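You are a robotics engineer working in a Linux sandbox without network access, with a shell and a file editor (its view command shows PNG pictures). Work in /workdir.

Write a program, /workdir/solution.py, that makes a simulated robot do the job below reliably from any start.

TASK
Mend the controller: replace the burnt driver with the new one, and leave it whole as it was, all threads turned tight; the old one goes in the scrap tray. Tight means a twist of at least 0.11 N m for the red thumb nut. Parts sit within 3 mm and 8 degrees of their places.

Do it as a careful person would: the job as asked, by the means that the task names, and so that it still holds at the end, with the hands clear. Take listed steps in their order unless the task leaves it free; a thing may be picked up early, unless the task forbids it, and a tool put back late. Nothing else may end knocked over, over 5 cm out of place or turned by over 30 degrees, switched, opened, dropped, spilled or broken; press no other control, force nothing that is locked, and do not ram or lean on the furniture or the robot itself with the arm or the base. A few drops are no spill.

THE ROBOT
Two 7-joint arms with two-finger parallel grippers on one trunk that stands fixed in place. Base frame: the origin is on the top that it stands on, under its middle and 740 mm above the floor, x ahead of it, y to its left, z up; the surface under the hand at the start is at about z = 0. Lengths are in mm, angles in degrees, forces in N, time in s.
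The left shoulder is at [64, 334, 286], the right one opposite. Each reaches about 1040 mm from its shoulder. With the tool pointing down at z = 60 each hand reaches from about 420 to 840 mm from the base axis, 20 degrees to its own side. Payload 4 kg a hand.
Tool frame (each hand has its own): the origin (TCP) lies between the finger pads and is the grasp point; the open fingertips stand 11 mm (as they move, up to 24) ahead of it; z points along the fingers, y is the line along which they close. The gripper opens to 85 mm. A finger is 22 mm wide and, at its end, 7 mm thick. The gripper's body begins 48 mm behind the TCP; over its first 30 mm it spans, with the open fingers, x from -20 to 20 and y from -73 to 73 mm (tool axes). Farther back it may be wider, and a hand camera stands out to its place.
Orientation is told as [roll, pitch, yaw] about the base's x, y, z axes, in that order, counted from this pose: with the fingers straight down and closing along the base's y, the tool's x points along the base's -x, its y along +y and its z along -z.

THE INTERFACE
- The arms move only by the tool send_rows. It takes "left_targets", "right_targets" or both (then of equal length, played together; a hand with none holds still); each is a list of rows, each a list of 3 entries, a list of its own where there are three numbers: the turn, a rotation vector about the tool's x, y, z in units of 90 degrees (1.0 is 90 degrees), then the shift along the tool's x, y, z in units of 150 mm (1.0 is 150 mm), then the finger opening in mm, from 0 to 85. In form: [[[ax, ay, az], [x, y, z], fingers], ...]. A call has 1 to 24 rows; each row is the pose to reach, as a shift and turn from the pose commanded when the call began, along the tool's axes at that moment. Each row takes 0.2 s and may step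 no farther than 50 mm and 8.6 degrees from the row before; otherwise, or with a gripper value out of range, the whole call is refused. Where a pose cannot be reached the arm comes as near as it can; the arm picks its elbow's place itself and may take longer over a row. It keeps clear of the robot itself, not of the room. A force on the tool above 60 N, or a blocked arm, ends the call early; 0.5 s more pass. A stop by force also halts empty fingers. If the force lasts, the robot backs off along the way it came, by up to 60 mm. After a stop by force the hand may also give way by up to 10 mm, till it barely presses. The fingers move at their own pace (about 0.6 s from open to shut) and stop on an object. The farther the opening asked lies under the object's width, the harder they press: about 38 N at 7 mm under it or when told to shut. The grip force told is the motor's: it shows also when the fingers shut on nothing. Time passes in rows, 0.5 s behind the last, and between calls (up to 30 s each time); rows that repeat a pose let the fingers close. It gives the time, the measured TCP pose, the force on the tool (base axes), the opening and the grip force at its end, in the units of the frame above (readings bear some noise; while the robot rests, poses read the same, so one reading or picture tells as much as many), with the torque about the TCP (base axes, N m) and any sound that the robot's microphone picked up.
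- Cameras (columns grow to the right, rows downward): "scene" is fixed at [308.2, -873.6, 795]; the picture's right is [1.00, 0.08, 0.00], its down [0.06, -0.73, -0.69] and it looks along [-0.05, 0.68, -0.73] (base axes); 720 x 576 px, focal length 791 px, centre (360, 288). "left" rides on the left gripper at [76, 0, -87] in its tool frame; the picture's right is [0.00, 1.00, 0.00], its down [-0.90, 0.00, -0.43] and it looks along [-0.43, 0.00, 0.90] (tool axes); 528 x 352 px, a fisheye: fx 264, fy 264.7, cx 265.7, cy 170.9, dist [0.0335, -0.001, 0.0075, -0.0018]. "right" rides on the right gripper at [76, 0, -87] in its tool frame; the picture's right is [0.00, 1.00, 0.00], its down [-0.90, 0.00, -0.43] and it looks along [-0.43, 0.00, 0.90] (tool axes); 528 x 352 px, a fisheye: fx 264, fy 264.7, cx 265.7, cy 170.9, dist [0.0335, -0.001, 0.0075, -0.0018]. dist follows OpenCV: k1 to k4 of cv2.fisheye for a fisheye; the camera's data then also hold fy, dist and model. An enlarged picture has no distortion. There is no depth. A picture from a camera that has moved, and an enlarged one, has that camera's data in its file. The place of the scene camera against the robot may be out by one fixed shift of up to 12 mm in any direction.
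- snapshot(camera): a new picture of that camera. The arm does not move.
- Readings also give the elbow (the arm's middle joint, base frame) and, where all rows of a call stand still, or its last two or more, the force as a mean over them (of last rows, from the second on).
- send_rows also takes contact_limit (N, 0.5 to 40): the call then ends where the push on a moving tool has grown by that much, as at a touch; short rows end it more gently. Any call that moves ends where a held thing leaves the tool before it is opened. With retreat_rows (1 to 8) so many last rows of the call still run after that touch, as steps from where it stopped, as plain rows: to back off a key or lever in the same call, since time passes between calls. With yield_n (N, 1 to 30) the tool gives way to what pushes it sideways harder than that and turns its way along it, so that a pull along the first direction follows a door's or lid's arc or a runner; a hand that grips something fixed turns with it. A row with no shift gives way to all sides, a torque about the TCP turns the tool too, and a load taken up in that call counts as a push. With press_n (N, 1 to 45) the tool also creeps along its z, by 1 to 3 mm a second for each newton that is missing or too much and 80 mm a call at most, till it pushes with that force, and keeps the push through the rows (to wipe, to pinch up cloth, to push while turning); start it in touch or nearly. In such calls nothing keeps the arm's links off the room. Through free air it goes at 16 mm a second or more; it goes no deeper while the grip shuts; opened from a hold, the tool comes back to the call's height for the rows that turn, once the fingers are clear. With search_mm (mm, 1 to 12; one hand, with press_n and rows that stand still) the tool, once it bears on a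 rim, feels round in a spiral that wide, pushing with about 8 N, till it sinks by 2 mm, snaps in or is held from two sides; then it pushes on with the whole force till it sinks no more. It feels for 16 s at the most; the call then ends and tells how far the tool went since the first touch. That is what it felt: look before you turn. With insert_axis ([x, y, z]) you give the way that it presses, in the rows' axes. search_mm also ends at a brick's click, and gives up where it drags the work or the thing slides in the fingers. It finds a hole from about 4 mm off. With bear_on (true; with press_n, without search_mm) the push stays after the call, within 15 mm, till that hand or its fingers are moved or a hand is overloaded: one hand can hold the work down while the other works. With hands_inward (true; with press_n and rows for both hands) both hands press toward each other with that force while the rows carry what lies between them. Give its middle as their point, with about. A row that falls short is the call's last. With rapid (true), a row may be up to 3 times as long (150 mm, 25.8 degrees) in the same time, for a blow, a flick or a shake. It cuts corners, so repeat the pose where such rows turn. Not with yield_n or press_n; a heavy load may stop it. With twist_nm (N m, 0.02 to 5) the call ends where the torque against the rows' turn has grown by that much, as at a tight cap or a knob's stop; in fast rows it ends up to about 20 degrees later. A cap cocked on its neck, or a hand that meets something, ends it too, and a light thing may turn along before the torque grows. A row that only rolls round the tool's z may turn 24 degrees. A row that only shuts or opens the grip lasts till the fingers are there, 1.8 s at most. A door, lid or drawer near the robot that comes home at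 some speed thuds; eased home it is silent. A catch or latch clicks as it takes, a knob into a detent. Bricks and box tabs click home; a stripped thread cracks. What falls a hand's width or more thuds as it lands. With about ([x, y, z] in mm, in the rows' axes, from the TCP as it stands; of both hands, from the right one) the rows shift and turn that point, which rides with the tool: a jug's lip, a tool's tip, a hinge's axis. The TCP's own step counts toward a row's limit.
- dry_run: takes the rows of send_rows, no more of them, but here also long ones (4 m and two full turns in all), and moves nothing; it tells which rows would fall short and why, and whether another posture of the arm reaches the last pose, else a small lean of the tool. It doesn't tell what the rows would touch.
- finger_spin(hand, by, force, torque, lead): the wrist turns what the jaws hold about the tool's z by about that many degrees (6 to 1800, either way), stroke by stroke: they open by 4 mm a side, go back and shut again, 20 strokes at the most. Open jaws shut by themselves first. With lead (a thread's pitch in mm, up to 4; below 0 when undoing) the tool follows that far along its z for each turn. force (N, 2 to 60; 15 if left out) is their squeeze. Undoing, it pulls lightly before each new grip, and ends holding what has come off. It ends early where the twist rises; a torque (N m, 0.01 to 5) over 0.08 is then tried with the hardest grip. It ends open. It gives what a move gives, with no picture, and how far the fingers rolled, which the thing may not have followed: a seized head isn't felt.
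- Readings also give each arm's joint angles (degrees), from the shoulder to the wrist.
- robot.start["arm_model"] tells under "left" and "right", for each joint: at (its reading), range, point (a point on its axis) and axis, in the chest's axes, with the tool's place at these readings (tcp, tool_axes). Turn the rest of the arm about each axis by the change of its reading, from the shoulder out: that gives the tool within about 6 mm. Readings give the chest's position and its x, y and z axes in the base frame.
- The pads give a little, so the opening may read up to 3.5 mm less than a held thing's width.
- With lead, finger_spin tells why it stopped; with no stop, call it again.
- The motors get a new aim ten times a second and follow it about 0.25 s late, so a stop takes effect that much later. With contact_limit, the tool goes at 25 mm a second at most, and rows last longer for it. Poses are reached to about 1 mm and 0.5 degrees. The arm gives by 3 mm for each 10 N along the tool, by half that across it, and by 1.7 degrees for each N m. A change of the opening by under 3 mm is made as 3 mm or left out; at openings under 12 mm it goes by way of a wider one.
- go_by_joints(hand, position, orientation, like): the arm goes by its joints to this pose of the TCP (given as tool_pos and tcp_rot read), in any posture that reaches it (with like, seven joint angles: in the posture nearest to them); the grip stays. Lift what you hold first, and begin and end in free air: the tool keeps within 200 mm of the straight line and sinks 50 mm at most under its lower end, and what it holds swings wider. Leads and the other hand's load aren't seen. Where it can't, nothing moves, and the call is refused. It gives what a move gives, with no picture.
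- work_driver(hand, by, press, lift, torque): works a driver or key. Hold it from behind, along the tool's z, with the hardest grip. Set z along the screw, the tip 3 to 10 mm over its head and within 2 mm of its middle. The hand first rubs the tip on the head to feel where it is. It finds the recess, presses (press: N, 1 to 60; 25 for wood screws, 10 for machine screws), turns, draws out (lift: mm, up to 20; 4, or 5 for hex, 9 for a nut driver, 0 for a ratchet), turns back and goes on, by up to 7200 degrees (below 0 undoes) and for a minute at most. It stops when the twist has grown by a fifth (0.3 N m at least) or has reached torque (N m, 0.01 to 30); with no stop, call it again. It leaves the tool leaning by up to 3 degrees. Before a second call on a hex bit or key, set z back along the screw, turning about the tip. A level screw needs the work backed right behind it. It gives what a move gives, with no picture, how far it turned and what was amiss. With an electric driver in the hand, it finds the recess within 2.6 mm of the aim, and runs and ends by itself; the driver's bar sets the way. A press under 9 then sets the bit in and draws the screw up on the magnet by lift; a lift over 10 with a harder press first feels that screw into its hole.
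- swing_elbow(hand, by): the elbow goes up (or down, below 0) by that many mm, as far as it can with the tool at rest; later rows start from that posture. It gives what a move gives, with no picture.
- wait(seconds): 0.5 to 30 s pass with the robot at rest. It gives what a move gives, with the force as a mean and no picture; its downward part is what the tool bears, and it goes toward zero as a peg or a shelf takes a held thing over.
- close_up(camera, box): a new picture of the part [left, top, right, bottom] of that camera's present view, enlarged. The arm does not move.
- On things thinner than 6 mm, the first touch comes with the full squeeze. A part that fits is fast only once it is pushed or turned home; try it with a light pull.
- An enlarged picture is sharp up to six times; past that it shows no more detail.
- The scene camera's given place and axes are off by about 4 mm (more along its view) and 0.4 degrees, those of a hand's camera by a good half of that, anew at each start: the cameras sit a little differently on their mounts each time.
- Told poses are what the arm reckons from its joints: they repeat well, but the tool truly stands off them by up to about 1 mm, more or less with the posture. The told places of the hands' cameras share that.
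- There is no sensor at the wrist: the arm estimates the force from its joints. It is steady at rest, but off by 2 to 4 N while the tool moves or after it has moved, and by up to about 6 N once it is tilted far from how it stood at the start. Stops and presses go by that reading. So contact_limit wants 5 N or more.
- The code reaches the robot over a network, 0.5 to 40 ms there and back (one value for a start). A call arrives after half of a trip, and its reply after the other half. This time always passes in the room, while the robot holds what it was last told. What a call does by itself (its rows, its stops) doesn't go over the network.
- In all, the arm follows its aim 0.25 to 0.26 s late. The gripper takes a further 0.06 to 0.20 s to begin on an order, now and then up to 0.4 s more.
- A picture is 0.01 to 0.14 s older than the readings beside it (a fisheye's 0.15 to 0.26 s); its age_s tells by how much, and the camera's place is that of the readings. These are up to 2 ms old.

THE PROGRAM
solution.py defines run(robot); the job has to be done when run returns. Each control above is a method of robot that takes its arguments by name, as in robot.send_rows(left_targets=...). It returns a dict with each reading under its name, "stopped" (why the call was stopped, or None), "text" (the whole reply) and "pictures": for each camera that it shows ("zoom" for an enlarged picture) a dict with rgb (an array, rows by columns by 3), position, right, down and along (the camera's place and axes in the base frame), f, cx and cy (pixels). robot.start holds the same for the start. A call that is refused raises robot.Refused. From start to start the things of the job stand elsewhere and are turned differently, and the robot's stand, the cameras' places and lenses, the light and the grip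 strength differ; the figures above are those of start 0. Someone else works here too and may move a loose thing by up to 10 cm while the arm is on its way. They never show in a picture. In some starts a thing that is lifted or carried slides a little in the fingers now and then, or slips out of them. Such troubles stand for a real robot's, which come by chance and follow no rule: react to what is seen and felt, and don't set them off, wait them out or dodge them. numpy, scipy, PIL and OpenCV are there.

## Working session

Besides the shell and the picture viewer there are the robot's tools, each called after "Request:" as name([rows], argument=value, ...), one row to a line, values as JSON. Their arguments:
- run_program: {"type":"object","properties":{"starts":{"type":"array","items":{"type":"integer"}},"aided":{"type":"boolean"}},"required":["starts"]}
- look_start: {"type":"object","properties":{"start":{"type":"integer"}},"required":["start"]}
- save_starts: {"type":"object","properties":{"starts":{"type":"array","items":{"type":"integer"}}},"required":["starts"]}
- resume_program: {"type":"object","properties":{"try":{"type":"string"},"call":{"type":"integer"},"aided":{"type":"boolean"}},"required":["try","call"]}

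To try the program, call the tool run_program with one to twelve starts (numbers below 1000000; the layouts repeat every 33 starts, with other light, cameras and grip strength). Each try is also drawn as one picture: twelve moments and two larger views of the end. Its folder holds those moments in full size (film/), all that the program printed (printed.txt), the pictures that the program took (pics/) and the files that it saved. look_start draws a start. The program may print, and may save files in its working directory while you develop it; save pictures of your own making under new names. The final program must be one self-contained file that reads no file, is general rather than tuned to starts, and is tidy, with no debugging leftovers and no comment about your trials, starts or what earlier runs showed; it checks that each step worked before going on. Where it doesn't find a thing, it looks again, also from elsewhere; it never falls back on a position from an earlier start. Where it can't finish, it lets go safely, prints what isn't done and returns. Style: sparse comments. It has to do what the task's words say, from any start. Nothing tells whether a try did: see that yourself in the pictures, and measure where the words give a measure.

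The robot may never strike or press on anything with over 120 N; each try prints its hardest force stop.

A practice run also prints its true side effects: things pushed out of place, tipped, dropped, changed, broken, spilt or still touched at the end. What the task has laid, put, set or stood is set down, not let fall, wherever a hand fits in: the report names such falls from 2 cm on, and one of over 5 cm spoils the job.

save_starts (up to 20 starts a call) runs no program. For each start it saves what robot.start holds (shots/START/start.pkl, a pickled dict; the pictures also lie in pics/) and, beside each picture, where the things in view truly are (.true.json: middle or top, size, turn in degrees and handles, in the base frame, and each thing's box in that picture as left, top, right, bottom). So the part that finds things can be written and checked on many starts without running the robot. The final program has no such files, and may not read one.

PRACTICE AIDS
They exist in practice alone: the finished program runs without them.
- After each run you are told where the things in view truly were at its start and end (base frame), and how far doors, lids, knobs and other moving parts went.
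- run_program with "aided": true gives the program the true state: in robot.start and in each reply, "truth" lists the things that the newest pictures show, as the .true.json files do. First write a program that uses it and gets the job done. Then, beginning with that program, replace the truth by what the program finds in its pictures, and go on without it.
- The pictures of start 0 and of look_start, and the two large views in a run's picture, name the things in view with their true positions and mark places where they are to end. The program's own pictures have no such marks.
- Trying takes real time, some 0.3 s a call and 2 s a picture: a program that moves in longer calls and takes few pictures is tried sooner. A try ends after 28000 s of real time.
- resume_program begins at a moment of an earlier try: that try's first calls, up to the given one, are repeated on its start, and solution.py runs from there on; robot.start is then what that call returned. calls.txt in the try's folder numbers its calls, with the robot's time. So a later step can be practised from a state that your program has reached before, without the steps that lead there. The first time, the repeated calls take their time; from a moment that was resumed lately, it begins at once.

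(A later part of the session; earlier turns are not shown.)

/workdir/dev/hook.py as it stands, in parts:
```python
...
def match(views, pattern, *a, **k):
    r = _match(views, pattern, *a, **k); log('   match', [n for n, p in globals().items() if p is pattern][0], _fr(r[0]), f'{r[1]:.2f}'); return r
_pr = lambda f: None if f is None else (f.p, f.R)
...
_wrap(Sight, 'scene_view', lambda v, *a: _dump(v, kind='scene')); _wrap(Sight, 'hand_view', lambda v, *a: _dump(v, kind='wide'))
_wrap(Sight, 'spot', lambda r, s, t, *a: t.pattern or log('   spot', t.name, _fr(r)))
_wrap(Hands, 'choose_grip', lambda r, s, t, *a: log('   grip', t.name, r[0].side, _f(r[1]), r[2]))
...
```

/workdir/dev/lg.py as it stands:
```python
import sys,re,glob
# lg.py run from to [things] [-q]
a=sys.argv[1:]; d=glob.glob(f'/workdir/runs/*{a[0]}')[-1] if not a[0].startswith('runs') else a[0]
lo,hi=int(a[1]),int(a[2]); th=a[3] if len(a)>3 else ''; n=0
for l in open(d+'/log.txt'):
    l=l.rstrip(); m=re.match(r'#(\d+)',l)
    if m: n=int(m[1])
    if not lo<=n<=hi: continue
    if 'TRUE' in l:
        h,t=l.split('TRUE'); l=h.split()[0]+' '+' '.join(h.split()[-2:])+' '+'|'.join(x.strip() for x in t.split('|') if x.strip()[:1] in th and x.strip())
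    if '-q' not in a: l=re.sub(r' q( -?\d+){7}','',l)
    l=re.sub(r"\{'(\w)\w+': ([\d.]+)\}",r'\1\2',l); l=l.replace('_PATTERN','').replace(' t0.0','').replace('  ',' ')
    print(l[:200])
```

View /workdir/runs/027_start13/film.png

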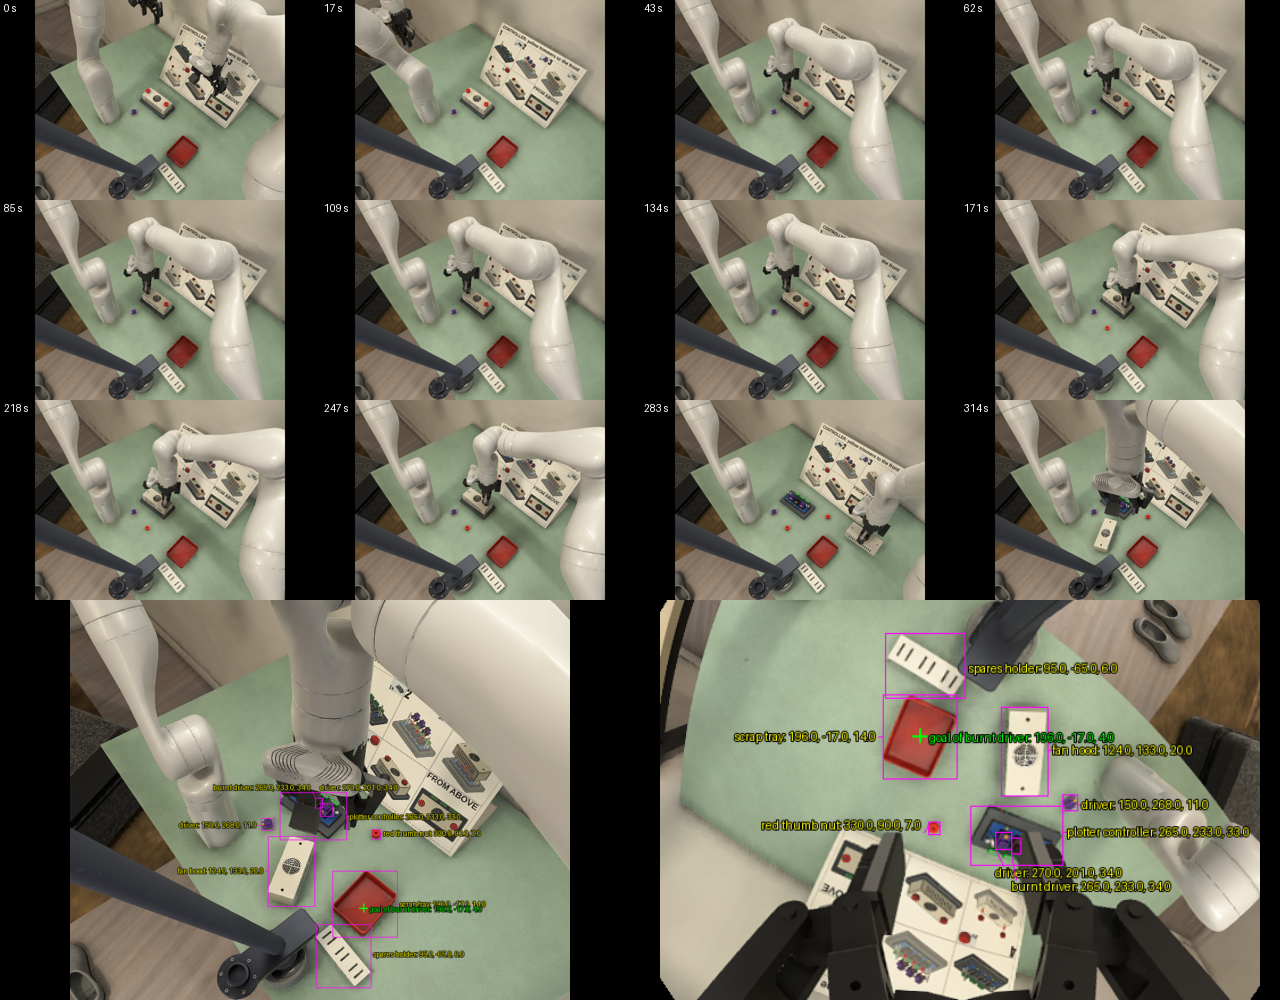

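```bash
cd /workdir && sed -n 145,198p runs/027_start13/log.txt | grep -o "^#[0-9]*" | sed -n '1p;$p'; python3 dev/lg.py 027_start13 100 136 H
```

```text
#100
#136
#100 t260.8 travel/follow r9 p 262.7 230.6 94.0 r -0.2 0.0 -80.0 F -0.5 1.0 -1.6 Tz -0.19 o78.1 g0.1
#101 close_up right H 265 233 36 y-80 t0
  match HOOD 263.5 234.0 16.0 y-82.0 0.89
  MEASURE hood True 264.7 232.1 16.0 y-79.8 share 0.93
#102 t261.7 go_down_to/descend r1 p 265.0 231.6 85.5 r -0.1 0.0 -80.0 F -0.2 -0.1 -1.3 Tz -0.17 o78.1 g0.1
#103 t263.6 go_down_to/descend r7 c9 p 265.0 232.0 58.0 r -0.1 0.0 -79.9 F -0.5 0.9 -1.2 Tz -0.06 o78.1 g0.2
#104 t265.2 grasp/fingers r1 p 265.0 231.9 58.0 r -0.1 0.0 -79.9 F 0.1 -1.2 0.3 Tz 0.0 o56.2 g41.6
#105 close_up right H 265 233 36 y-80 t0
  HELD hood True 1.0 -0.0 21.3 -0.0 0.7 share 0.83 err -0.2 -0.4 0.7 tt0
#106 t267.4 lift/rise r8 c30 p 264.3 232.2 82.2 r -0.1 0.1 -79.9 F 0.2 1.1 -2.9 Tz -0.17 o56.2 g41.9
#107 snapshot scene H 264 233 60 y-80 t0
#108 t271.5 travel/follow r15 p 42.4 142.3 56.7 r 0.0 0.9 -60.2 F 0.1 0.9 -1.1 Tz -0.2 o56.2 g41.8
#109 t272.2 set_down/lower r1 p 43.1 143.3 53.1 r 0.0 0.9 -60.2 F 0.5 0.8 -1.8 Tz -0.19 o56.2 g41.5
#110 t274.0 set_down/lower r14 c6.0 p 43.5 143.2 49.3 r 0.0 0.6 -60.2 F 0.7 0.9 -0.7 Tz -0.14 o56.2 g42.1 STOP stopped in row 7 (right hand): the force on the tool changed by as much as was asked; the
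  lower short 8.0
#111 t274.9 set_down/rise r2 p 42.8 142.5 84.5 r 0.0 0.7 -60.2 F 1.1 0.2 -2.6 Tz -0.2 o56.2 g42.0
PRINT take off the hood: the hood finds no footing there
#112 snapshot scene H 42 143 56 y-60 t0
#113 t279.7 travel/follow r18 p 349.0 -90.5 56.4 r 0.2 0.6 -79.8 F 0.2 0.4 -1.7 Tz -0.08 o56.2 g41.9
#114 t280.4 set_down/lower r1 p 348.9 -90.7 53.1 r -0.2 1.0 -79.8 F 0.3 0.7 -1.3 Tz -0.15 o56.2 g42.4
#115 t281.8 set_down/lower r14 c6.0 p 348.9 -90.3 51.2 r 0.0 0.7 -79.8 F 0.7 2.1 0.7 Tz -0.21 o56.2 g42.3 STOP stopped in row 4 (right hand): the force on the tool changed by as much as was asked; the
  lower short 9.9
#116 t282.7 set_down/rise r2 p 348.3 -91.3 87.4 r 0.0 0.7 -79.8 F 0.5 1.0 -2.3 Tz -0.2 o56.2 g41.7
PRINT take off the hood: the hood finds no footing there
#117 snapshot scene H 348 -90 56 y-80 t0
#118 t286.6 travel/follow r13 p 221.3 78.5 131.0 r 0.2 0.8 -3.0 F 0.8 0.8 -1.1 Tz -0.17 o56.2 g41.5
#119 t289.5 travel/follow r12 p 42.3 163.4 58.5 r 0.1 0.6 59.7 F 0.6 0.9 -2.7 Tz -0.14 o56.2 g41.9
#120 t291.2 travel/raise_elbow r0 b250 p 42.3 163.4 58.4 r 0.1 0.6 59.7 F 0.8 1.1 -3.0 Tz -0.22 o56.2 g41.3
#121 t291.9 set_down/lower r1 p 42.6 163.8 56.9 r 0.0 0.0 59.8 F -0.8 -0.3 3.7 Tz -0.11 o56.2 g41.6
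#122 t293.3 set_down/lower r14 c6.0 p 43.0 164.0 56.7 r 0.1 0.2 59.8 F 0.7 1.1 -1.4 Tz -0.16 o56.2 g41.7 STOP stopped in row 5 (right hand): the force on the tool changed by as much as was asked; the 
  lower short 15.4
#123 t294.2 set_down/rise r2 p 43.4 163.4 92.7 r 0.1 0.7 59.9 F 0.4 1.3 -2.9 Tz -0.15 o56.2 g41.6
PRINT take off the hood: the hood finds no footing there
#124 snapshot scene H 42 162 56 y60 t1
#125 t299.1 travel/follow r19 p 296.1 -125.9 57.6 r -0.6 1.1 0.2 F 0.0 0.8 -1.6 Tz -0.12 o56.2 g41.8
#126 t299.9 set_down/lower r1 p 296.7 -125.5 56.4 r 0.0 0.3 0.2 F 0.8 0.6 3.1 Tz -0.21 o56.2 g41.3
#127 t300.8 set_down/lower r14 c6.0 p 296.4 -125.5 56.4 r 0.0 0.4 0.2 F 0.2 1.2 0.5 Tz -0.2 o56.2 g41.4 STOP stopped in row 2 (right hand): the force on the tool changed by as much as was asked; the c
  lower short 15.1
#128 t301.7 set_down/rise r2 p 296.5 -125.3 92.3 r -0.1 1.0 0.2 F 0.0 0.9 -2.4 Tz -0.25 o56.2 g40.8
PRINT take off the hood: the hood finds no footing there
#129 snapshot scene H 295 -126 56 y0 t1
#130 t306.9 travel/follow r19 p 61.6 181.7 58.2 r 0.2 1.1 39.4 F 0.0 0.4 -1.3 Tz -0.11 o56.2 g41.4
#131 t307.6 set_down/lower r1 p 60.5 181.8 56.4 r 0.1 0.6 40.0 F 0.1 0.6 2.7 Tz -0.14 o56.2 g41.5
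#132 t308.7 set_down/lower r14 c6.0 p 60.7 181.8 56.4 r 0.0 0.7 40.0 F 0.7 0.8 -1.7 Tz -0.16 o56.2 g41.5 STOP stopped in row 3 (right hand): the force on the tool changed by as much as was asked; the 
  lower short 15.1
#133 t309.6 set_down/rise r2 p 61.2 180.2 92.5 r 0.1 1.0 40.0 F -1.6 0.7 -1.2 Tz -0.15 o56.2 g41.6
PRINT take off the hood: the hood finds no footing there
#134 snapshot scene H 60 179 56 y40 t0
#135 t311.8 travel/follow r18 p 168.2 125.4 129.8 r 0.3 1.2 30.3 F 0.4 -0.3 -0.8 Tz -0.08 o49.7 g0.1 STOP stopped in row 6 (right hand): the held thing left the tool; the commanded pose is now the mea
PRINT take off the hood: the hood slipped out
#136 t314.1 travel/follow r8 p 120.4 14.4 389.8 r 0.0 0.1 33.7 F 0.5 0.0 -1.1 Tz -0.18 o49.7 g0.1
PRINT Not done: take off the hood; find the burnt driver; put the burnt driver in the scrap tray; fit the new driver; put the hood back; tighten the second thumb nut; tighten the first thumb nut; slid
```

```bash
cd /workdir && sed -n 140,225p runs/027_start1/log.txt | grep -o "^#[0-9]*" | sed -n '1p;$p'; python3 dev/lg.py 027_start1 100 142 N -q
```

```text
#98
#135
#100 t247.8 unscrew/stroke l15 p 95.5 -70.8 86.7 r 0.3 0.0 -159.7 F 0.0 -0.8 0.7 Tz -0.04 o20.9 g22.6 q 116 36 46 114 -37 45 -69
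  swivel 25
#101 t253.1 unscrew/stroke l15 p 95.3 -70.9 87.1 r 0.2 0.0 -159.6 F -1.2 2.3 0.4 Tz 0.02 o20.9 g22.8 q 116 37 46 114 -37 45 -69
#102 t258.3 unscrew/stroke l15 p 95.0 -70.9 87.3 r 0.3 -0.3 -159.8 F -1.4 -0.5 2.2 Tz 0.05 o20.9 g22.6 q 116 36 46 114 -38 45 -68
#103 t259.4 centred/fingers l1 p 95.3 -70.8 87.2 r -0.2 0.0 -159.8 F 0.6 -0.5 1.2 Tz 0.03 o28.7 g0.0 q 116 37 46 114 -37 46 -69
#104 close_up left N 204 -144 7 y-86 t0|N 95 -71 68 y79 t0
  spot thumb nut 94.6 -71.2 60.8 y0.0
  MEASURE thumb nut True 95.4 -70.9 60.8 y0.0 share 1.00
#105 t260.2 unscrew/centred l1 p 95.3 -70.8 87.2 r -0.2 0.0 -159.8 F 0.5 -0.5 1.2 Tz 0.05 o28.7 g0.0 q 116 37 46 114 -37 46 -69
#106 t265.0 unscrew/stroke l15 p 95.5 -70.9 87.6 r 0.2 0.0 -159.6 F 0.0 0.9 1.8 Tz -0.05 o20.9 g22.3 q 116 37 46 114 -37 45 -69
#107 t267.1 unscrew/rise l8 c7 p 95.4 -71.2 99.5 r 0.3 -0.1 -160.0 F -0.1 0.0 -0.2 Tz -0.08 o20.9 g22.3 q 117 35 47 113 -36 47 -70
#108 snapshot scene N 204 -144 7 y-86 t0|N 94 -72 80 y-147 t0
#109 t270.2 travel/follow l8 p 222.5 -54.9 57.0 r 0.0 0.1 -140.2 F -0.9 0.9 1.3 Tz 0.03 o15.9 g0.1 q 98 42 46 112 -44 44 -66 STOP stopped in row 8 (left hand): the held thing left the tool; the comman
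PRINT take off the second thumb nut: the thumb nut slipped out
#110 t271.3 locate/travel l3 p 222.8 -54.6 130.1 r 0.3 0.0 -140.2 F -0.8 -0.4 1.0 Tz 0.03 o15.9 g0.1 q 102 35 53 109 -34 54 -73
#111 t272.8 travel/raise_elbow l0 b250 p 222.3 -55.0 130.0 r 0.2 0.0 -140.2 F -0.5 -0.6 0.4 Tz -0.11 o15.9 g0.1 q 88 29 30 108 -19 48 -88
#112 snapshot left N 204 -144 7 y-86 t0|N 146 -156 7 y54 t180
#113 snapshot scene N 204 -144 7 y-86 t0|N 146 -156 7 y54 t180
  spot thumb nut 143.8 -157.3 0.0 y-140.2
#114 t274.8 travel/follow l6 p 69.6 -177.3 130.1 r -0.2 0.0 -165.1 F 0.1 -0.4 0.8 Tz 0.08 o85.3 g0.0 q 102 38 22 89 -16 56 -90
#115 close_up left N 204 -144 7 y-86 t0|N 146 -156 7 y54 t180
#116 t276.3 travel/follow l4 p 187.3 -145.0 130.5 r 0.0 -0.3 -165.1 F -2.1 -0.5 -0.4 Tz 0.09 o85.3 g0.1 q 89 36 23 93 -17 54 -75
#117 close_up left N 204 -144 7 y-86 t0|N 146 -156 7 y54 t180
  spot thumb nut 146.1 -157.5 -8.0 y-140.2
  spot thumb nut 142.7 -157.2 -8.0 y-140.2
  spot thumb nut 146.0 -157.5 -4.0 y-140.2
  spot thumb nut 144.8 -156.7 -4.0 y-140.2
  spot thumb nut 145.9 -157.6 0.0 y-140.2
  spot thumb nut 147.0 -156.1 0.0 y-140.2
  spot thumb nut 145.8 -157.6 4.0 y-140.2
  spot thumb nut 149.1 -155.6 4.0 y-140.2
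  spot thumb nut 145.8 -157.7 8.0 y-140.2
  spot thumb nut 151.3 -155.1 8.0 y-140.2
  spot thumb nut 145.7 -157.7 12.0 y-140.2
  spot thumb nut 153.4 -154.5 12.0 y-140.2
  spot thumb nut 145.6 -157.8 16.0 y-140.2
  spot thumb nut 155.6 -154.0 16.0 y-140.2
  spot thumb nut 145.5 -157.8 20.0 y-140.2
  spot thumb nut 157.8 -153.4 20.0 y-140.2
  spot thumb nut 145.4 -157.9 24.0 y-140.2
  spot thumb nut 159.9 -152.9 24.0 y-140.2
  spot thumb nut 145.3 -157.9 28.0 y-140.2
  spot thumb nut 162.1 -152.4 28.0 y-140.2
  spot thumb nut 145.3 -158.0 32.0 y-140.2
  spot thumb nut 164.2 -151.8 32.0 y-140.2
  spot thumb nut 145.2 -158.0 36.0 y-140.2
  spot thumb nut 166.4 -151.3 36.0 y-140.2
  spot thumb nut 145.1 -158.1 40.0 y-140.2
  spot thumb nut 168.5 -150.7 40.0 y-140.2
  spot thumb nut 145.0 -158.1 44.0 y-140.2
  spot thumb nut 170.7 -150.2 44.0 y-140.2
  spot thumb nut 144.9 -158.2 48.0 y-140.2
  spot thumb nut 172.8 -149.7 48.0 y-140.2
  spot thumb nut 144.8 -158.2 52.0 y-140.2
  spot thumb nut 175.0 -149.1 52.0 y-140.2
  spot thumb nut 144.8 -158.3 56.0 y-140.2
  spot thumb nut 177.2 -148.6 56.0 y-140.2
  spot thumb nut 144.7 -158.3 60.0 y-140.2
  spot thumb nut 179.3 -148.0 60.0 y-140.2
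  INSPECT thumb nut True 145.0 -156.7 5.9 tilt 175 yaw -141 share 1.00 true 146 -156 7 tilt 180 yaw 54.0
#118 t282.4 travel/follow r11 p 60.3 -770.6 389.9 r 0.0 -0.1 -50.1 F 1.8 -0.2 -0.2 Tz 0.12 o85.3 g0.1 q -60 20 47 72 -15 94 -126
#119 t284.8 travel/follow l9 p 169.5 -154.4 128.2 r 0.0 -23.4 141.4 F 0.3 0.1 0.7 Tz 0.02 o43.2 g0.1 q 71 49 2 68 -14 83 -26
#120 t286.6 travel/follow l9 p 148.5 -164.7 124.5 r 0.0 -40.1 102.6 F -2.1 -0.7 0.2 Tz -0.16 o43.2 g0.1 q 80 70 2 33 -3 118 -1
#121 t287.8 move/travel l3 p 147.2 -165.3 71.6 r 0.8 -42.1 98.9 F 2.3 7.4 19.5 Tz -0.14 o43.2 g0.3 q 80 76 2 30 -2 116 2
#122 t288.5 move/travel l1 p 147.6 -165.8 71.0 r 1.9 -42.1 97.5 F 3.3 10.4 37.4 Tz -0.17 o43.2 g1.4 q 80 76 2 30 -2 116 3
#123 t289.2 move/travel l1 p 146.8 -165.8 71.5 r 0.8 -42.2 98.6 F 4.9 7.5 49.9 Tz -0.01 o43.5 g2.4 q 80 76 2 30 -1 116 2
PRINT take off the second thumb nut: the left arm does not get there
#124 t289.9 locate/travel l2 p 146.4 -165.9 71.9 r 0.2 -41.9 99.0 F 3.9 8.7 38.9 Tz -0.07 o43.5 g2.2 q 81 76 2 30 -1 116 2
#125 t290.6 locate/travel l2 p 146.1 -165.9 71.7 r -0.1 -42.2 99.4 F 3.6 9.8 40.2 Tz -0.13 o43.5 g1.3 q 81 76 2 30 -1 117 1
#126 t293.0 locate/travel l2 p 143.6 -166.1 72.8 r -1.7 -41.5 100.7 F -0.6 1.1 7.3 Tz 0.05 o43.5 g1.3 q 73 79 -36 30 30 118 -12
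#127 t293.8 travel/raise_elbow l0 b250 p 144.1 -165.9 72.9 r -2.1 -41.5 100.8 F -0.2 1.3 7.3 Tz 0.04 o43.5 g0.4 q 73 79 -36 30 30 118 -12
#128 t294.6 travel/raise_elbow l0 b250 p 144.1 -165.9 72.9 r -2.1 -41.5 100.8 F -0.1 1.3 7.3 Tz 0.03 o43.5 g0.4 q 73 79 -36 30 30 118 -12
#129 t296.3 locate/travel l2 p 145.4 -165.7 100.9 r -1.7 -41.4 100.3 F 0.3 1.7 0.0 Tz 0.03 o43.2 g0.1 q 80 73 -4 31 4 118 -2
PRINT take off the second thumb nut: the left arm does not get there
#130 t297.0 locate/travel l1 p 145.8 -165.9 109.6 r -1.4 -40.8 100.1 F 0.9 0.8 0.6 Tz 0.06 o43.2 g0.2 q 80 72 -4 32 4 117 -1
#131 t297.8 locate/travel l1 p 145.9 -166.0 116.1 r -0.7 -40.5 99.7 F 0.8 0.4 -0.2 Tz 0.04 o43.2 g0.0 q 79 71 -4 32 4 118 -1
#132 t298.4 locate/travel l1 p 146.0 -165.1 117.7 r -0.8 -40.5 99.8 F 0.3 0.9 -0.1 Tz -0.01 o43.2 g0.1 q 80 71 -0 32 1 118 0
#133 t299.9 locate/travel l1 p 146.1 -166.8 126.6 r 0.2 -39.4 99.1 F -1.1 0.6 0.7 Tz -0.25 o43.2 g0.1 q 77 70 -14 33 10 117 -4
PRINT take off the second thumb nut: the left arm does not get there
#134 snapshot left N 204 -144 7 y-86 t0|N 146 -156 7 y54 t180
#135 snapshot scene N 204 -144 7 y-86 t0|N 146 -156 7 y54 t180
  spot thumb nut 148.0 -167.4 12.4 y-140.7
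  slow route 5.7
#136 t309.3 travel/follow r11 p 281.2 -535.1 436.0 r 0.0 -3.2 9.3 F 2.2 -1.0 0.1 Tz 0.03 o85.3 g0.1 q -21 -4 22 86 -1 95 -127
#137 t312.0 travel/follow r11 p 247.2 -261.5 469.5 r 0.1 -5.0 73.3 F 1.1 -0.2 0.4 Tz 0.03 o85.3 g0.0 q -0 -16 -8 90 -7 104 -116
#138 t314.4 travel/follow r10 p 125.5 -142.0 469.8 r 0.0 -4.8 109.3 F 1.1 -0.2 -1.1 Tz 0.06 o85.3 g0.0 q 12 -21 -27 90 -14 107 -113
#139 t315.8 follow/raise_elbow r0 b250 p 125.9 -141.5 469.8 r 0.0 -4.8 109.3 F 1.3 -0.3 -0.9 Tz 0.11 o85.3 g0.2 q 28 -18 -20 90 -11 105 -121
#140 t316.4 travel/follow r14 p 125.9 -141.5 469.9 r 0.0 -4.8 109.3 F 1.0 -0.2 -0.9 Tz 0.11 o85.3 g0.0 q 28 -18 -20 90 -11 105 -121
  slow route 3.1
#141 t320.2 travel/follow r9 p 125.9 -141.5 469.9 r 0.0 -4.8 109.3 F 1.1 -0.4 -0.6 Tz 0.1 o85.3 g0.1 q 28 -18 -20 90 -11 105 -121
#142 t320.9 travel/follow r15 p 125.9 -141.5 469.9 r 0.0 -4.8 109.3 F 1.0 -0.3 -0.7 Tz 0.11 o85.3 g0.0 q 28 -18 -20 90 -11 105 -121
  slow route 3.1
```

View /workdir/runs/027_start1/film.png

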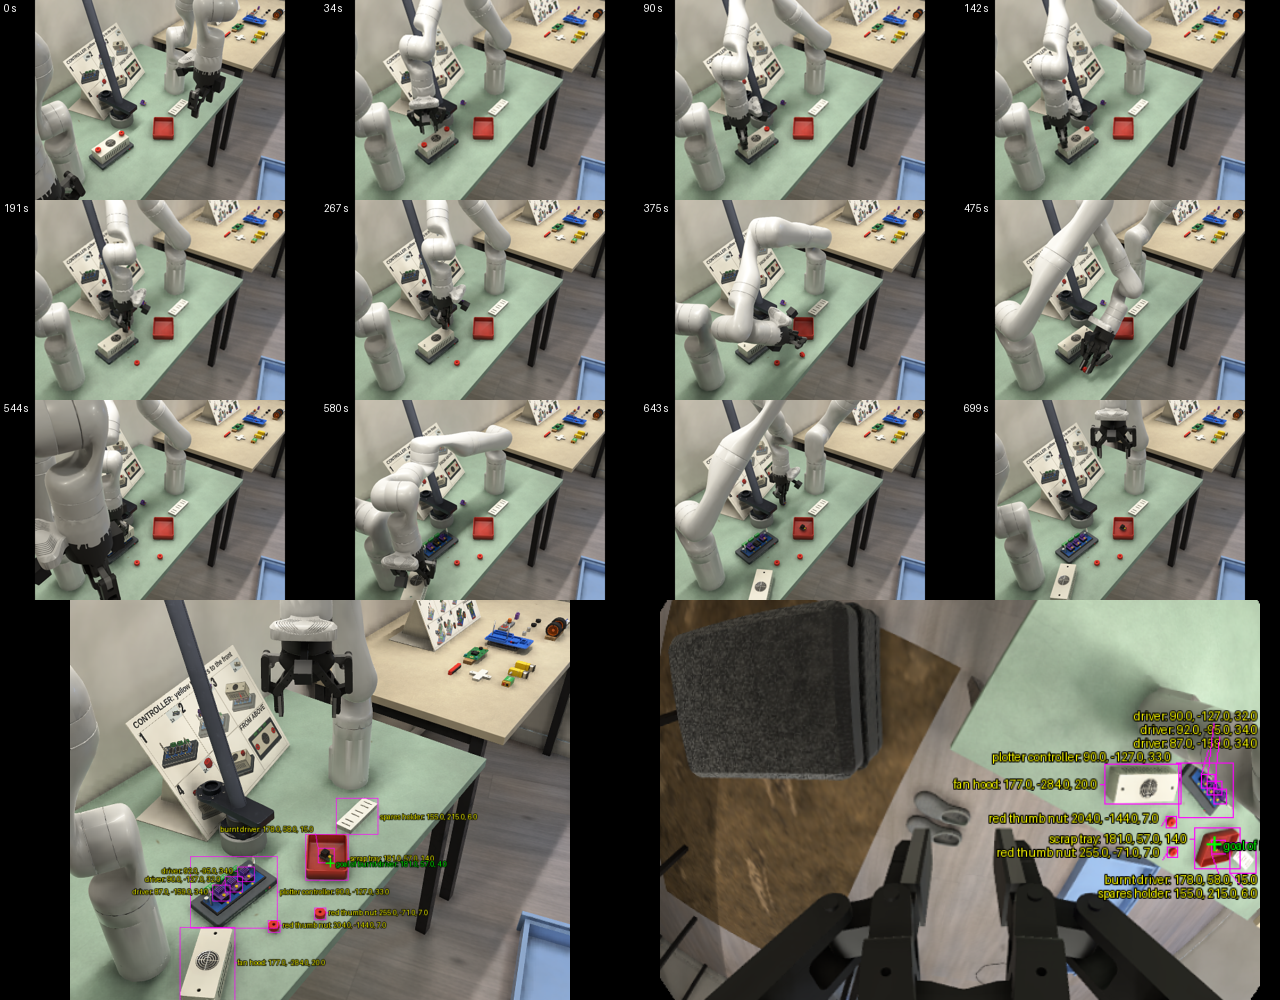

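```bash
cd /workdir && sed -i "s/^_wrap(Sight, 'spot', lambda r, s, t, \*a: t.pattern or/_wrap(Sight, 'spot', lambda r, s, t, *a: t.pattern or a[1] == 60 or/" dev/hook.py; python3 dev/lg.py 027_start1 143 400 N | grep -v "spot thumb" | grep "INSPECT\|PRINT\|grip \|lower short\|=====\|NOROUTE" | cut -c1-150 | head -40; echo; n=$(grep -B3 "hood slipped" runs/027_start15/log.txt | grep -o "^#[0-9]*" | tail -1 | tr -d '#'); python3 dev/lg.py 027_start15 $((n-7)) $((n+6)) H | cut -c1-170
```

```text
  INSPECT thumb nut True 147.1 -156.3 1.9 tilt 175 yaw -141 share 1.00 true 146 -156 7 tilt 180 yaw 54.0
  lower short 4.6
  INSPECT thumb nut True 255.9 -62.5 0.4 tilt 87 yaw 168 share 0.90 true 257 -61 11 tilt 90 yaw 169.0
  lower short 2.8
  INSPECT thumb nut True 205.8 -206.5 11.5 tilt 93 yaw 3 share 0.71 true 205 -209 11 tilt 90 yaw -1.0
PRINT take off the second thumb nut: the left arm does not get there
  INSPECT thumb nut True 206.1 -208.8 10.8 tilt 104 yaw 179 share 0.72 true 205 -209 11 tilt 90 yaw -1.0
  lower short 4.0
  INSPECT thumb nut True 220.0 -42.8 11.7 tilt 92 yaw -171 share 0.79 true 220 -42 11 tilt 90 yaw 8.0
  lower short 4.1
  INSPECT thumb nut True 254.9 -72.0 3.0 tilt 2 yaw 121 share 1.00 true 255 -71 7 tilt 0 yaw 84.0
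===== take off the hood
  grip hood left 0.0 0.0 22.0 0.0 0.0 True
PRINT take off the hood: the left arm does not get there
PRINT take off the hood: the left arm does not get there
  lower short 6.9
===== find the burnt driver
===== put the burnt driver in the scrap tray
  grip burnt driver left 0.0 2.5 19.0 0.0 0.0 True
  lower short 0.7
===== fit the new driver
  grip new driver right 0.0 2.5 19.0 180.0 0.0 False
  grip new driver right 0.0 2.5 19.0 90.0 0.0 False
  lower short 3.3
  grip new driver left 0.0 2.5 19.0 0.0 0.0 True
  lower short -0.6
===== put the hood back
  grip hood left 0.0 0.0 22.0 0.0 0.0 True
PRINT put the hood back: neither hand can get at the hood
PRINT put the hood back: neither hand can get at the hood
PRINT put the hood back: neither hand can get at the hood
PRINT put the hood back: neither hand can get at the hood
PRINT put the hood back: neither hand can get at the hood
PRINT put the hood back: neither hand can get at the hood
PRINT Not done: put the hood back; tighten the second thumb nut; tighten the first thumb nut; slide the controller back; take the hands away

#187 t398.5 travel/follow r12 p 58.4 -769.6 390.1 r 0.0 0.0 -135.3 F 0.2 -0.1 -2.3 Tz 0.07 o28.1 g0.0
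#188 t402.7 travel/follow l18 p 131.7 -143.7 77.4 r -0.1 -0.2 99.8 F 0.9 0.4 -2.0 Tz -0.04 o78.3 g0.1
#189 close_up left H 132 -144 20 y-80 t0
  match HOOD 132.0 -144.0 0.0 y-76.0 0.91
  MEASURE hood True 131.9 -145.2 0.0 y-80.0 share 0.82
#190 t403.9 go_down_to/descend l1 p 131.9 -145.4 69.1 r -0.1 -0.1 99.8 F -0.5 2.4 -0.2 Tz -0.07 o78.3 g0.0
#191 t405.8 go_down_to/descend l7 c9 p 132.0 -145.6 41.8 r -0.1 -0.1 99.8 F 0.5 1.9 -0.5 Tz 0.06 o78.3 g0.1
#192 t407.5 grasp/fingers l1 p 132.0 -145.6 41.9 r -0.1 -0.1 99.8 F -0.1 2.3 0.1 Tz 0.08 o56.0 g37.9
#193 close_up left H 132 -144 20 y-80 t0
  HELD hood True 1.6 -0.0 21.5 -180.1 0.4 share 0.87 err 0.4 0.3 0.5 tt0
#194 t408.9 travel/follow l13 p 139.2 -144.4 130.5 r -0.2 0.1 103.3 F 0.9 0.7 -1.5 Tz -0.11 o50.5 g0.1 STOP stopped in row 4 (left hand): the held thing left the tool; th
PRINT put the hood back: the hood slipped out
#195 snapshot left H 125 -148 20 y-79 t0
#196 snapshot scene H 125 -148 20 y-79 t0
  match HOOD 128.5 -146.3 0.0 y-79.6 0.88
#197 t410.7 travel/follow l4 p 90.3 -80.5 130.4 r -0.1 0.2 119.9 F 1.2 0.2 -1.0 Tz -0.06 o85.3 g0.1
#198 close_up left H 125 -148 20 y-79 t0
#199 t412.3 travel/follow l4 p 151.2 -185.4 129.9 r -0.1 -0.1 119.8 F 0.2 1.4 -0.9 Tz -0.21 o85.3 g0.1
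#200 close_up left H 125 -148 20 y-79 t0
  match HOOD 120.5 -147.8 -8.0 y-79.6 0.88
  match HOOD 117.0 -141.3 -8.0 y-79.6 0.87
  match HOOD 120.5 -147.8 -4.0 y-79.6 0.91
  match HOOD 123.5 -142.3 -4.0 y-79.6 0.90
  match HOOD 120.5 -147.8 0.0 y-79.6 0.91
  match HOOD 125.0 -144.8 0.0 y-80.6 0.92
  match HOOD 126.5 -146.8 4.0 y-80.6 0.83
  match HOOD 126.5 -148.3 4.0 y-79.6 0.89
  match HOOD 122.0 -146.8 8.0 y-81.6 0.81
  match HOOD 128.5 -151.3 8.0 y-79.6 0.89
  match HOOD 126.5 -148.3 12.0 y-79.6 0.74
  match HOOD 130.0 -153.3 12.0 y-79.6 0.85
  match HOOD 126.5 -150.8 16.0 y-79.6 0.68
  match HOOD 131.5 -156.3 16.0 y-81.6 0.77
  match HOOD 126.5 -146.3 20.0 y-76.6 0.69
  match HOOD 133.5 -162.8 20.0 y-80.6 0.71
  match HOOD 123.5 -147.8 24.0 y-79.6 0.59
  match HOOD 135.0 -164.3 24.0 y-79.6 0.64
  match HOOD 125.0 -147.8 28.0 y-62.6 0.46
  match HOOD 135.5 -164.8 28.0 y-79.6 0.53
  match HOOD 125.0 -147.8 32.0 y-62.6 0.46
  match HOOD 133.5 -166.8 32.0 y-84.6 0.45
  match HOOD 122.0 -144.8 36.0 y-84.6 0.34
  match HOOD 136.5 -169.8 36.0 y-89.6 0.35
  match HOOD 127.0 -147.8 40.0 y-60.6 0.40
  match HOOD 140.5 -171.3 40.0 y-120.6 0.39
  match HOOD 127.0 -147.8 44.0 y-60.6 0.37
  match HOOD 140.0 -171.8 44.0 y-89.6 0.29
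  match HOOD 128.5 -146.3 48.0 y-59.6 0.30
  match HOOD 141.5 -174.3 48.0 y-89.6 0.32
  match HOOD 127.0 -146.3 52.0 y-71.6 0.24
  match HOOD 143.5 -177.8 52.0 y-90.6 0.30
  match HOOD 177.0 -192.8 56.0 y1.4 0.17
  match HOOD 97.0 -102.8 56.0 y-19.6 0.13
  match HOOD 178.5 -186.3 60.0 y-170.6 0.15
  match HOOD 80.5 -119.3 60.0 y-0.6 0.11
  INSPECT hood True 124.1 -148.5 21.1 tilt 0 yaw -79 share 0.96 true 125 -148 20 tilt 0 yaw -79.0
  grip hood left 0.0 0.0 22.0 180.0 0.0 True
```

```bash
cd /workdir && for s in 15 5; do n=$(grep -B3 "no longer between" runs/027_start$s/log.txt | grep -o "^#[0-9]*" | tail -1 | tr -d '#'); python3 dev/lg.py 027_start$s $((n-6)) $((n+1)) N | cut -c1-150; echo; done; grep -A3 NOROUTE runs/027_start0/log.txt | cut -c1-200; grep -h "slipped out" runs/02[1-7]*/printed.txt | sort | uniq -c
```

```text
#91 t249.5 unscrew/stroke l15 p 337.9 -235.8 86.7 r 0.1 -0.1 -178.8 F -8.9 2.8 2.6 Tz -0.03 o20.9 g22.6
#92 t250.9 unscrew/rise l8 c7 p 338.3 -235.2 86.8 r -0.1 0.1 -178.8 F 0.5 3.3 -0.2 Tz -0.06 o20.9 g22.8 STOP stopped in row 4 (left hand): the force o
#93 t251.8 unscrew/fingers l1 p 337.9 -235.8 86.8 r -0.1 0.1 -178.8 F -1.0 2.6 -1.5 Tz -0.07 o29.6 g0.1
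#94 t252.5 attempt/unscrew l1 p 343.3 -233.9 87.9 r 0.0 0.6 -178.3 F 0.8 -0.4 -0.1 Tz -0.03 o29.6 g0.1
#95 t253.3 centred/fingers l1 p 343.2 -233.9 87.9 r 0.0 0.6 -178.3 F 0.8 -0.2 -0.3 Tz -0.03 o29.6 g0.0
#96 close_up left N 298 -341 7 y122 t0|N 344 -235 68 y-20 t0
  spot thumb nut 343.3 -234.9 61.0 y0.0
  MEASURE thumb nut True 344.2 -234.8 61.0 y0.0 share 1.00
#97 t254.5 centred/rise l2 p 343.9 -233.9 123.5 r 0.0 0.6 -178.3 F -0.4 -0.7 -0.6 Tz -0.17 o29.6 g0.0
PRINT take off the second thumb nut: a thumb nut is no longer between the fingers
  stroke left 0.0 0.0 6.5 114.0 0.0 67.5
#98 t257.9 travel/follow l14 p 342.4 -235.7 123.2 r 0.0 0.1 114.1 F -0.3 1.7 -1.3 Tz -0.06 o35.7 g0.1

#84 t262.6 unscrew/stroke r15 p 340.0 244.8 88.6 r 0.3 0.0 -52.0 F 7.0 -7.6 3.5 Tz 0.14 o20.8 g16.1
#85 t264.6 unscrew/rise r8 c7 p 334.8 245.8 88.7 r -0.2 0.2 -51.9 F 3.2 -0.4 -2.0 Tz 0.12 o20.8 g15.9 STOP stopped in row 8 (right hand): the force on
#86 t266.0 unscrew/fingers r1 p 334.8 245.9 88.9 r -0.2 0.3 -51.8 F 2.5 1.5 1.5 Tz 0.25 o28.8 g0.0
#87 t266.7 attempt/unscrew r1 p 333.5 251.4 88.4 r 0.1 0.9 -51.0 F 1.6 0.8 1.4 Tz 0.15 o28.8 g0.1
#88 t267.4 centred/fingers r1 p 333.6 251.5 88.9 r 0.2 1.0 -50.9 F 1.3 0.7 1.4 Tz 0.13 o28.8 g0.1
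#89 close_up right N 221 234 7 y43 t0|N 333 246 67 y69 t0
  spot thumb nut 333.6 246.3 61.0 y0.0
  MEASURE thumb nut True 333.1 246.9 61.0 y0.0 share 0.99
#90 t268.4 centred/rise r2 p 333.1 251.3 125.0 r 0.2 1.1 -50.9 F 0.4 0.7 0.5 Tz 0.02 o28.8 g0.0
PRINT take off the second thumb nut: a thumb nut is no longer between the fingers
  stroke right 0.0 0.0 6.5 241.3 0.0 67.5
#91 t271.9 travel/follow r14 p 341.2 242.4 124.1 r 0.1 -0.1 -118.6 F -0.1 0.5 0.4 Tz 0.21 o36.0 g0.0

   NOROUTE left -243.0 154.6 369.8 -233.9 0.1 -> 6.0 -162.0 58.0 160.0 0.0 36.1 26.5 36.1 26.5
   slow route 5.1
PRINT put the hood back: the left arm has no clear way there
   grip hood left 0.0 0.0 22.0 0.0 0.0 True
   NOROUTE left -243.0 154.6 369.8 -233.9 0.1 -> 6.0 -162.0 58.0 -20.0 0.0 36.1 49.3 36.1 49.3
   slow route 5.3
PRINT put the hood back: the left arm has no clear way there
   grip hood right 0.0 0.0 23.9 0.0 -15.0 False
      1 drop: the thumb nut slipped out
      2 put the hood back: the hood slipped out
      1 take off the hood: the hood slipped out
      1 take off the second thumb nut: the thumb nut slipped out
```

```bash
cd /workdir && sed -i "s/r = _match(views, pattern, \*a, \*\*k); log(/r = _match(views, pattern, *a, **k); a[1] == 60 and pattern is HOOD_PATTERN or log(/" dev/hook.py; python3 dev/lg.py 027_start15 69 91 N -q | grep -v "spot\|swivel" | sed 's/N 298 -341 7 y122 t0|//' | cut -c1-150; python3 dev/lg.py 027_start5 76 84 N -q | grep -v "spot\|swivel" | cut -c1-150
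```

```text
#69 t169.1 unscrew/centred l1 p 337.5 -235.2 83.7 r 0.0 -0.2 -178.3 F 0.7 1.3 -1.1 Tz 0.0 o29.6 g0.0 q 86 64 57 61 -50 77 -38
#70 t174.4 unscrew/stroke l15 p 335.7 -235.3 83.4 r 0.0 -0.3 -178.3 F -2.0 4.4 0.6 Tz 0.02 o20.9 g22.9 q 86 64 57 61 -51 78 -38
#71 t180.1 unscrew/stroke l15 p 335.5 -235.5 83.6 r -0.1 -0.2 -178.3 F -2.7 6.4 -0.5 Tz -0.06 o20.9 g22.7 q 86 64 57 61 -50 78 -39
#72 t186.2 unscrew/stroke l15 p 336.1 -235.4 84.6 r 0.0 -0.3 -178.2 F -2.6 3.0 0.5 Tz -0.1 o20.9 g22.5 q 86 64 57 61 -51 78 -39
#73 t191.7 unscrew/stroke l15 p 335.6 -235.5 84.7 r 0.1 -0.3 -178.3 F -4.5 4.1 -1.1 Tz -0.09 o20.9 g23.6 q 86 64 57 62 -51 78 -38
#74 t193.5 centred/fingers l1 p 335.6 -235.8 84.8 r 0.1 -0.2 -178.4 F -2.0 2.5 -0.5 Tz 0.07 o29.6 g0.1 q 86 64 57 62 -50 78 -39
#75 close_up left N 337 -235 65 y-14 t0
  MEASURE thumb nut True 336.8 -235.2 58.4 y0.0 share 1.00
#76 t194.3 unscrew/centred l1 p 338.6 -234.5 85.5 r -0.4 0.3 -178.4 F -0.6 0.9 -2.2 Tz 0.04 o29.6 g0.0 q 86 64 57 61 -50 78 -39
#77 t199.5 unscrew/stroke l15 p 334.6 -235.6 85.9 r -0.1 -0.5 -178.9 F -7.3 2.3 0.2 Tz -0.04 o20.9 g23.0 q 86 64 57 61 -51 78 -38
#78 t205.2 unscrew/stroke l15 p 334.5 -235.8 86.2 r -0.1 -0.2 -178.7 F -4.8 3.8 1.2 Tz 0.06 o20.9 g22.7 q 86 64 57 61 -51 78 -38
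#79 t210.9 unscrew/stroke l15 p 334.6 -235.8 85.8 r -0.1 -0.2 -178.5 F -5.6 4.6 0.6 Tz 0.03 o20.9 g22.3 q 86 64 57 61 -51 78 -39
#80 t217.4 unscrew/stroke l15 p 334.5 -235.7 86.0 r -0.1 -0.5 -178.6 F -6.7 2.4 0.1 Tz -0.05 o20.9 g22.8 q 86 64 57 61 -51 78 -38
#81 t218.7 centred/fingers l1 p 334.6 -235.9 86.2 r -0.1 -0.5 -178.5 F 0.1 1.1 -1.3 Tz -0.04 o29.6 g0.1 q 86 64 57 61 -51 78 -38
#82 close_up left N 337 -236 66 y167 t0
  MEASURE thumb nut True 336.8 -235.6 59.6 y0.0 share 1.00
#83 t219.6 unscrew/centred l1 p 341.0 -234.4 86.0 r 0.0 0.5 -178.5 F 0.0 0.9 -1.4 Tz -0.06 o29.6 g0.0 q 86 64 58 61 -50 77 -38
#84 t224.7 unscrew/stroke l15 p 333.7 -235.7 86.3 r 0.0 -0.1 -179.1 F -10.1 2.6 2.5 Tz -0.02 o20.3 g22.5 q 86 64 57 62 -50 78 -38
#85 t230.5 unscrew/stroke l15 p 334.5 -235.9 86.7 r 0.0 -0.2 -178.8 F -7.9 3.7 0.8 Tz -0.15 o20.9 g22.5 q 86 64 57 61 -51 78 -38
#86 t236.4 unscrew/stroke l15 p 335.0 -236.0 87.2 r 0.0 0.1 -178.7 F -7.0 0.8 0.0 Tz -0.12 o20.9 g25.6 q 86 64 57 62 -50 78 -38
#87 t242.2 unscrew/stroke l15 p 335.1 -235.9 87.6 r -0.1 -0.1 -178.6 F -7.3 2.8 0.0 Tz 0.0 o20.9 g22.9 q 86 64 57 61 -50 78 -38
#88 t243.6 centred/fingers l1 p 335.2 -235.9 87.5 r 0.0 -0.1 -178.6 F 0.8 1.1 -1.5 Tz 0.02 o28.7 g0.0 q 86 64 57 61 -50 78 -38
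#89 close_up left N 338 -236 68 y-58 t0
  MEASURE thumb nut True 338.1 -235.7 60.8 y0.0 share 1.00
#90 t244.4 unscrew/centred l1 p 343.6 -233.9 87.6 r 0.0 0.7 -178.7 F 0.0 -0.1 0.1 Tz -0.06 o28.7 g0.0 q 86 64 57 62 -50 77 -38
#91 t249.5 unscrew/stroke l15 p 337.9 -235.8 86.7 r 0.1 -0.1 -178.8 F -8.9 2.8 2.6 Tz -0.03 o20.9 g22.6 q 86 64 57 61 -50 78 -38
#76 t232.5 unscrew/centred r1 p 335.3 247.5 85.6 r 0.1 0.8 -50.9 F -0.1 0.9 0.9 Tz 0.12 o28.8 g0.2 q 51 60 -33 56 30 70 49
#77 t237.5 unscrew/stroke r15 p 341.0 241.9 86.4 r -0.1 -0.1 -51.9 F 2.9 -10.0 3.5 Tz 0.18 o20.8 g17.8 q 51 60 -33 56 30 71 48
#78 t243.2 unscrew/stroke r15 p 341.2 241.6 86.5 r -0.2 -0.4 -51.7 F 3.4 -8.6 3.3 Tz 0.07 o20.5 g18.7 q 51 61 -35 56 32 72 48
#79 t249.0 unscrew/stroke r15 p 340.9 241.6 87.0 r -0.3 -0.2 -51.7 F 3.4 -8.2 4.1 Tz 0.04 o20.8 g18.0 q 50 61 -35 56 32 72 48
#80 t255.1 unscrew/stroke r15 p 340.8 241.7 87.3 r -0.2 -0.4 -51.5 F 4.0 -10.8 3.8 Tz 0.1 o20.8 g18.2 q 50 61 -35 56 32 72 48
#81 t256.6 centred/fingers r1 p 340.8 241.7 87.2 r -0.2 -0.3 -51.6 F 0.1 -0.3 0.9 Tz 0.13 o28.8 g0.0 q 50 61 -35 56 32 72 48
#82 close_up right N 221 234 7 y43 t0|N 338 244 67 y48 t0
  MEASURE thumb nut True 338.7 244.2 60.8 y0.0 share 1.00
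#83 t257.5 unscrew/centred r1 p 333.5 250.6 87.9 r 0.0 1.0 -51.2 F 1.0 -0.3 1.2 Tz 0.09 o28.8 g0.0 q 51 61 -36 56 32 71 48
#84 t262.6 unscrew/stroke r15 p 340.0 244.8 88.6 r 0.3 0.0 -52.0 F 7.0 -7.6 3.5 Tz 0.14 o20.8 g16.1 q 51 61 -35 56 32 71 47
```

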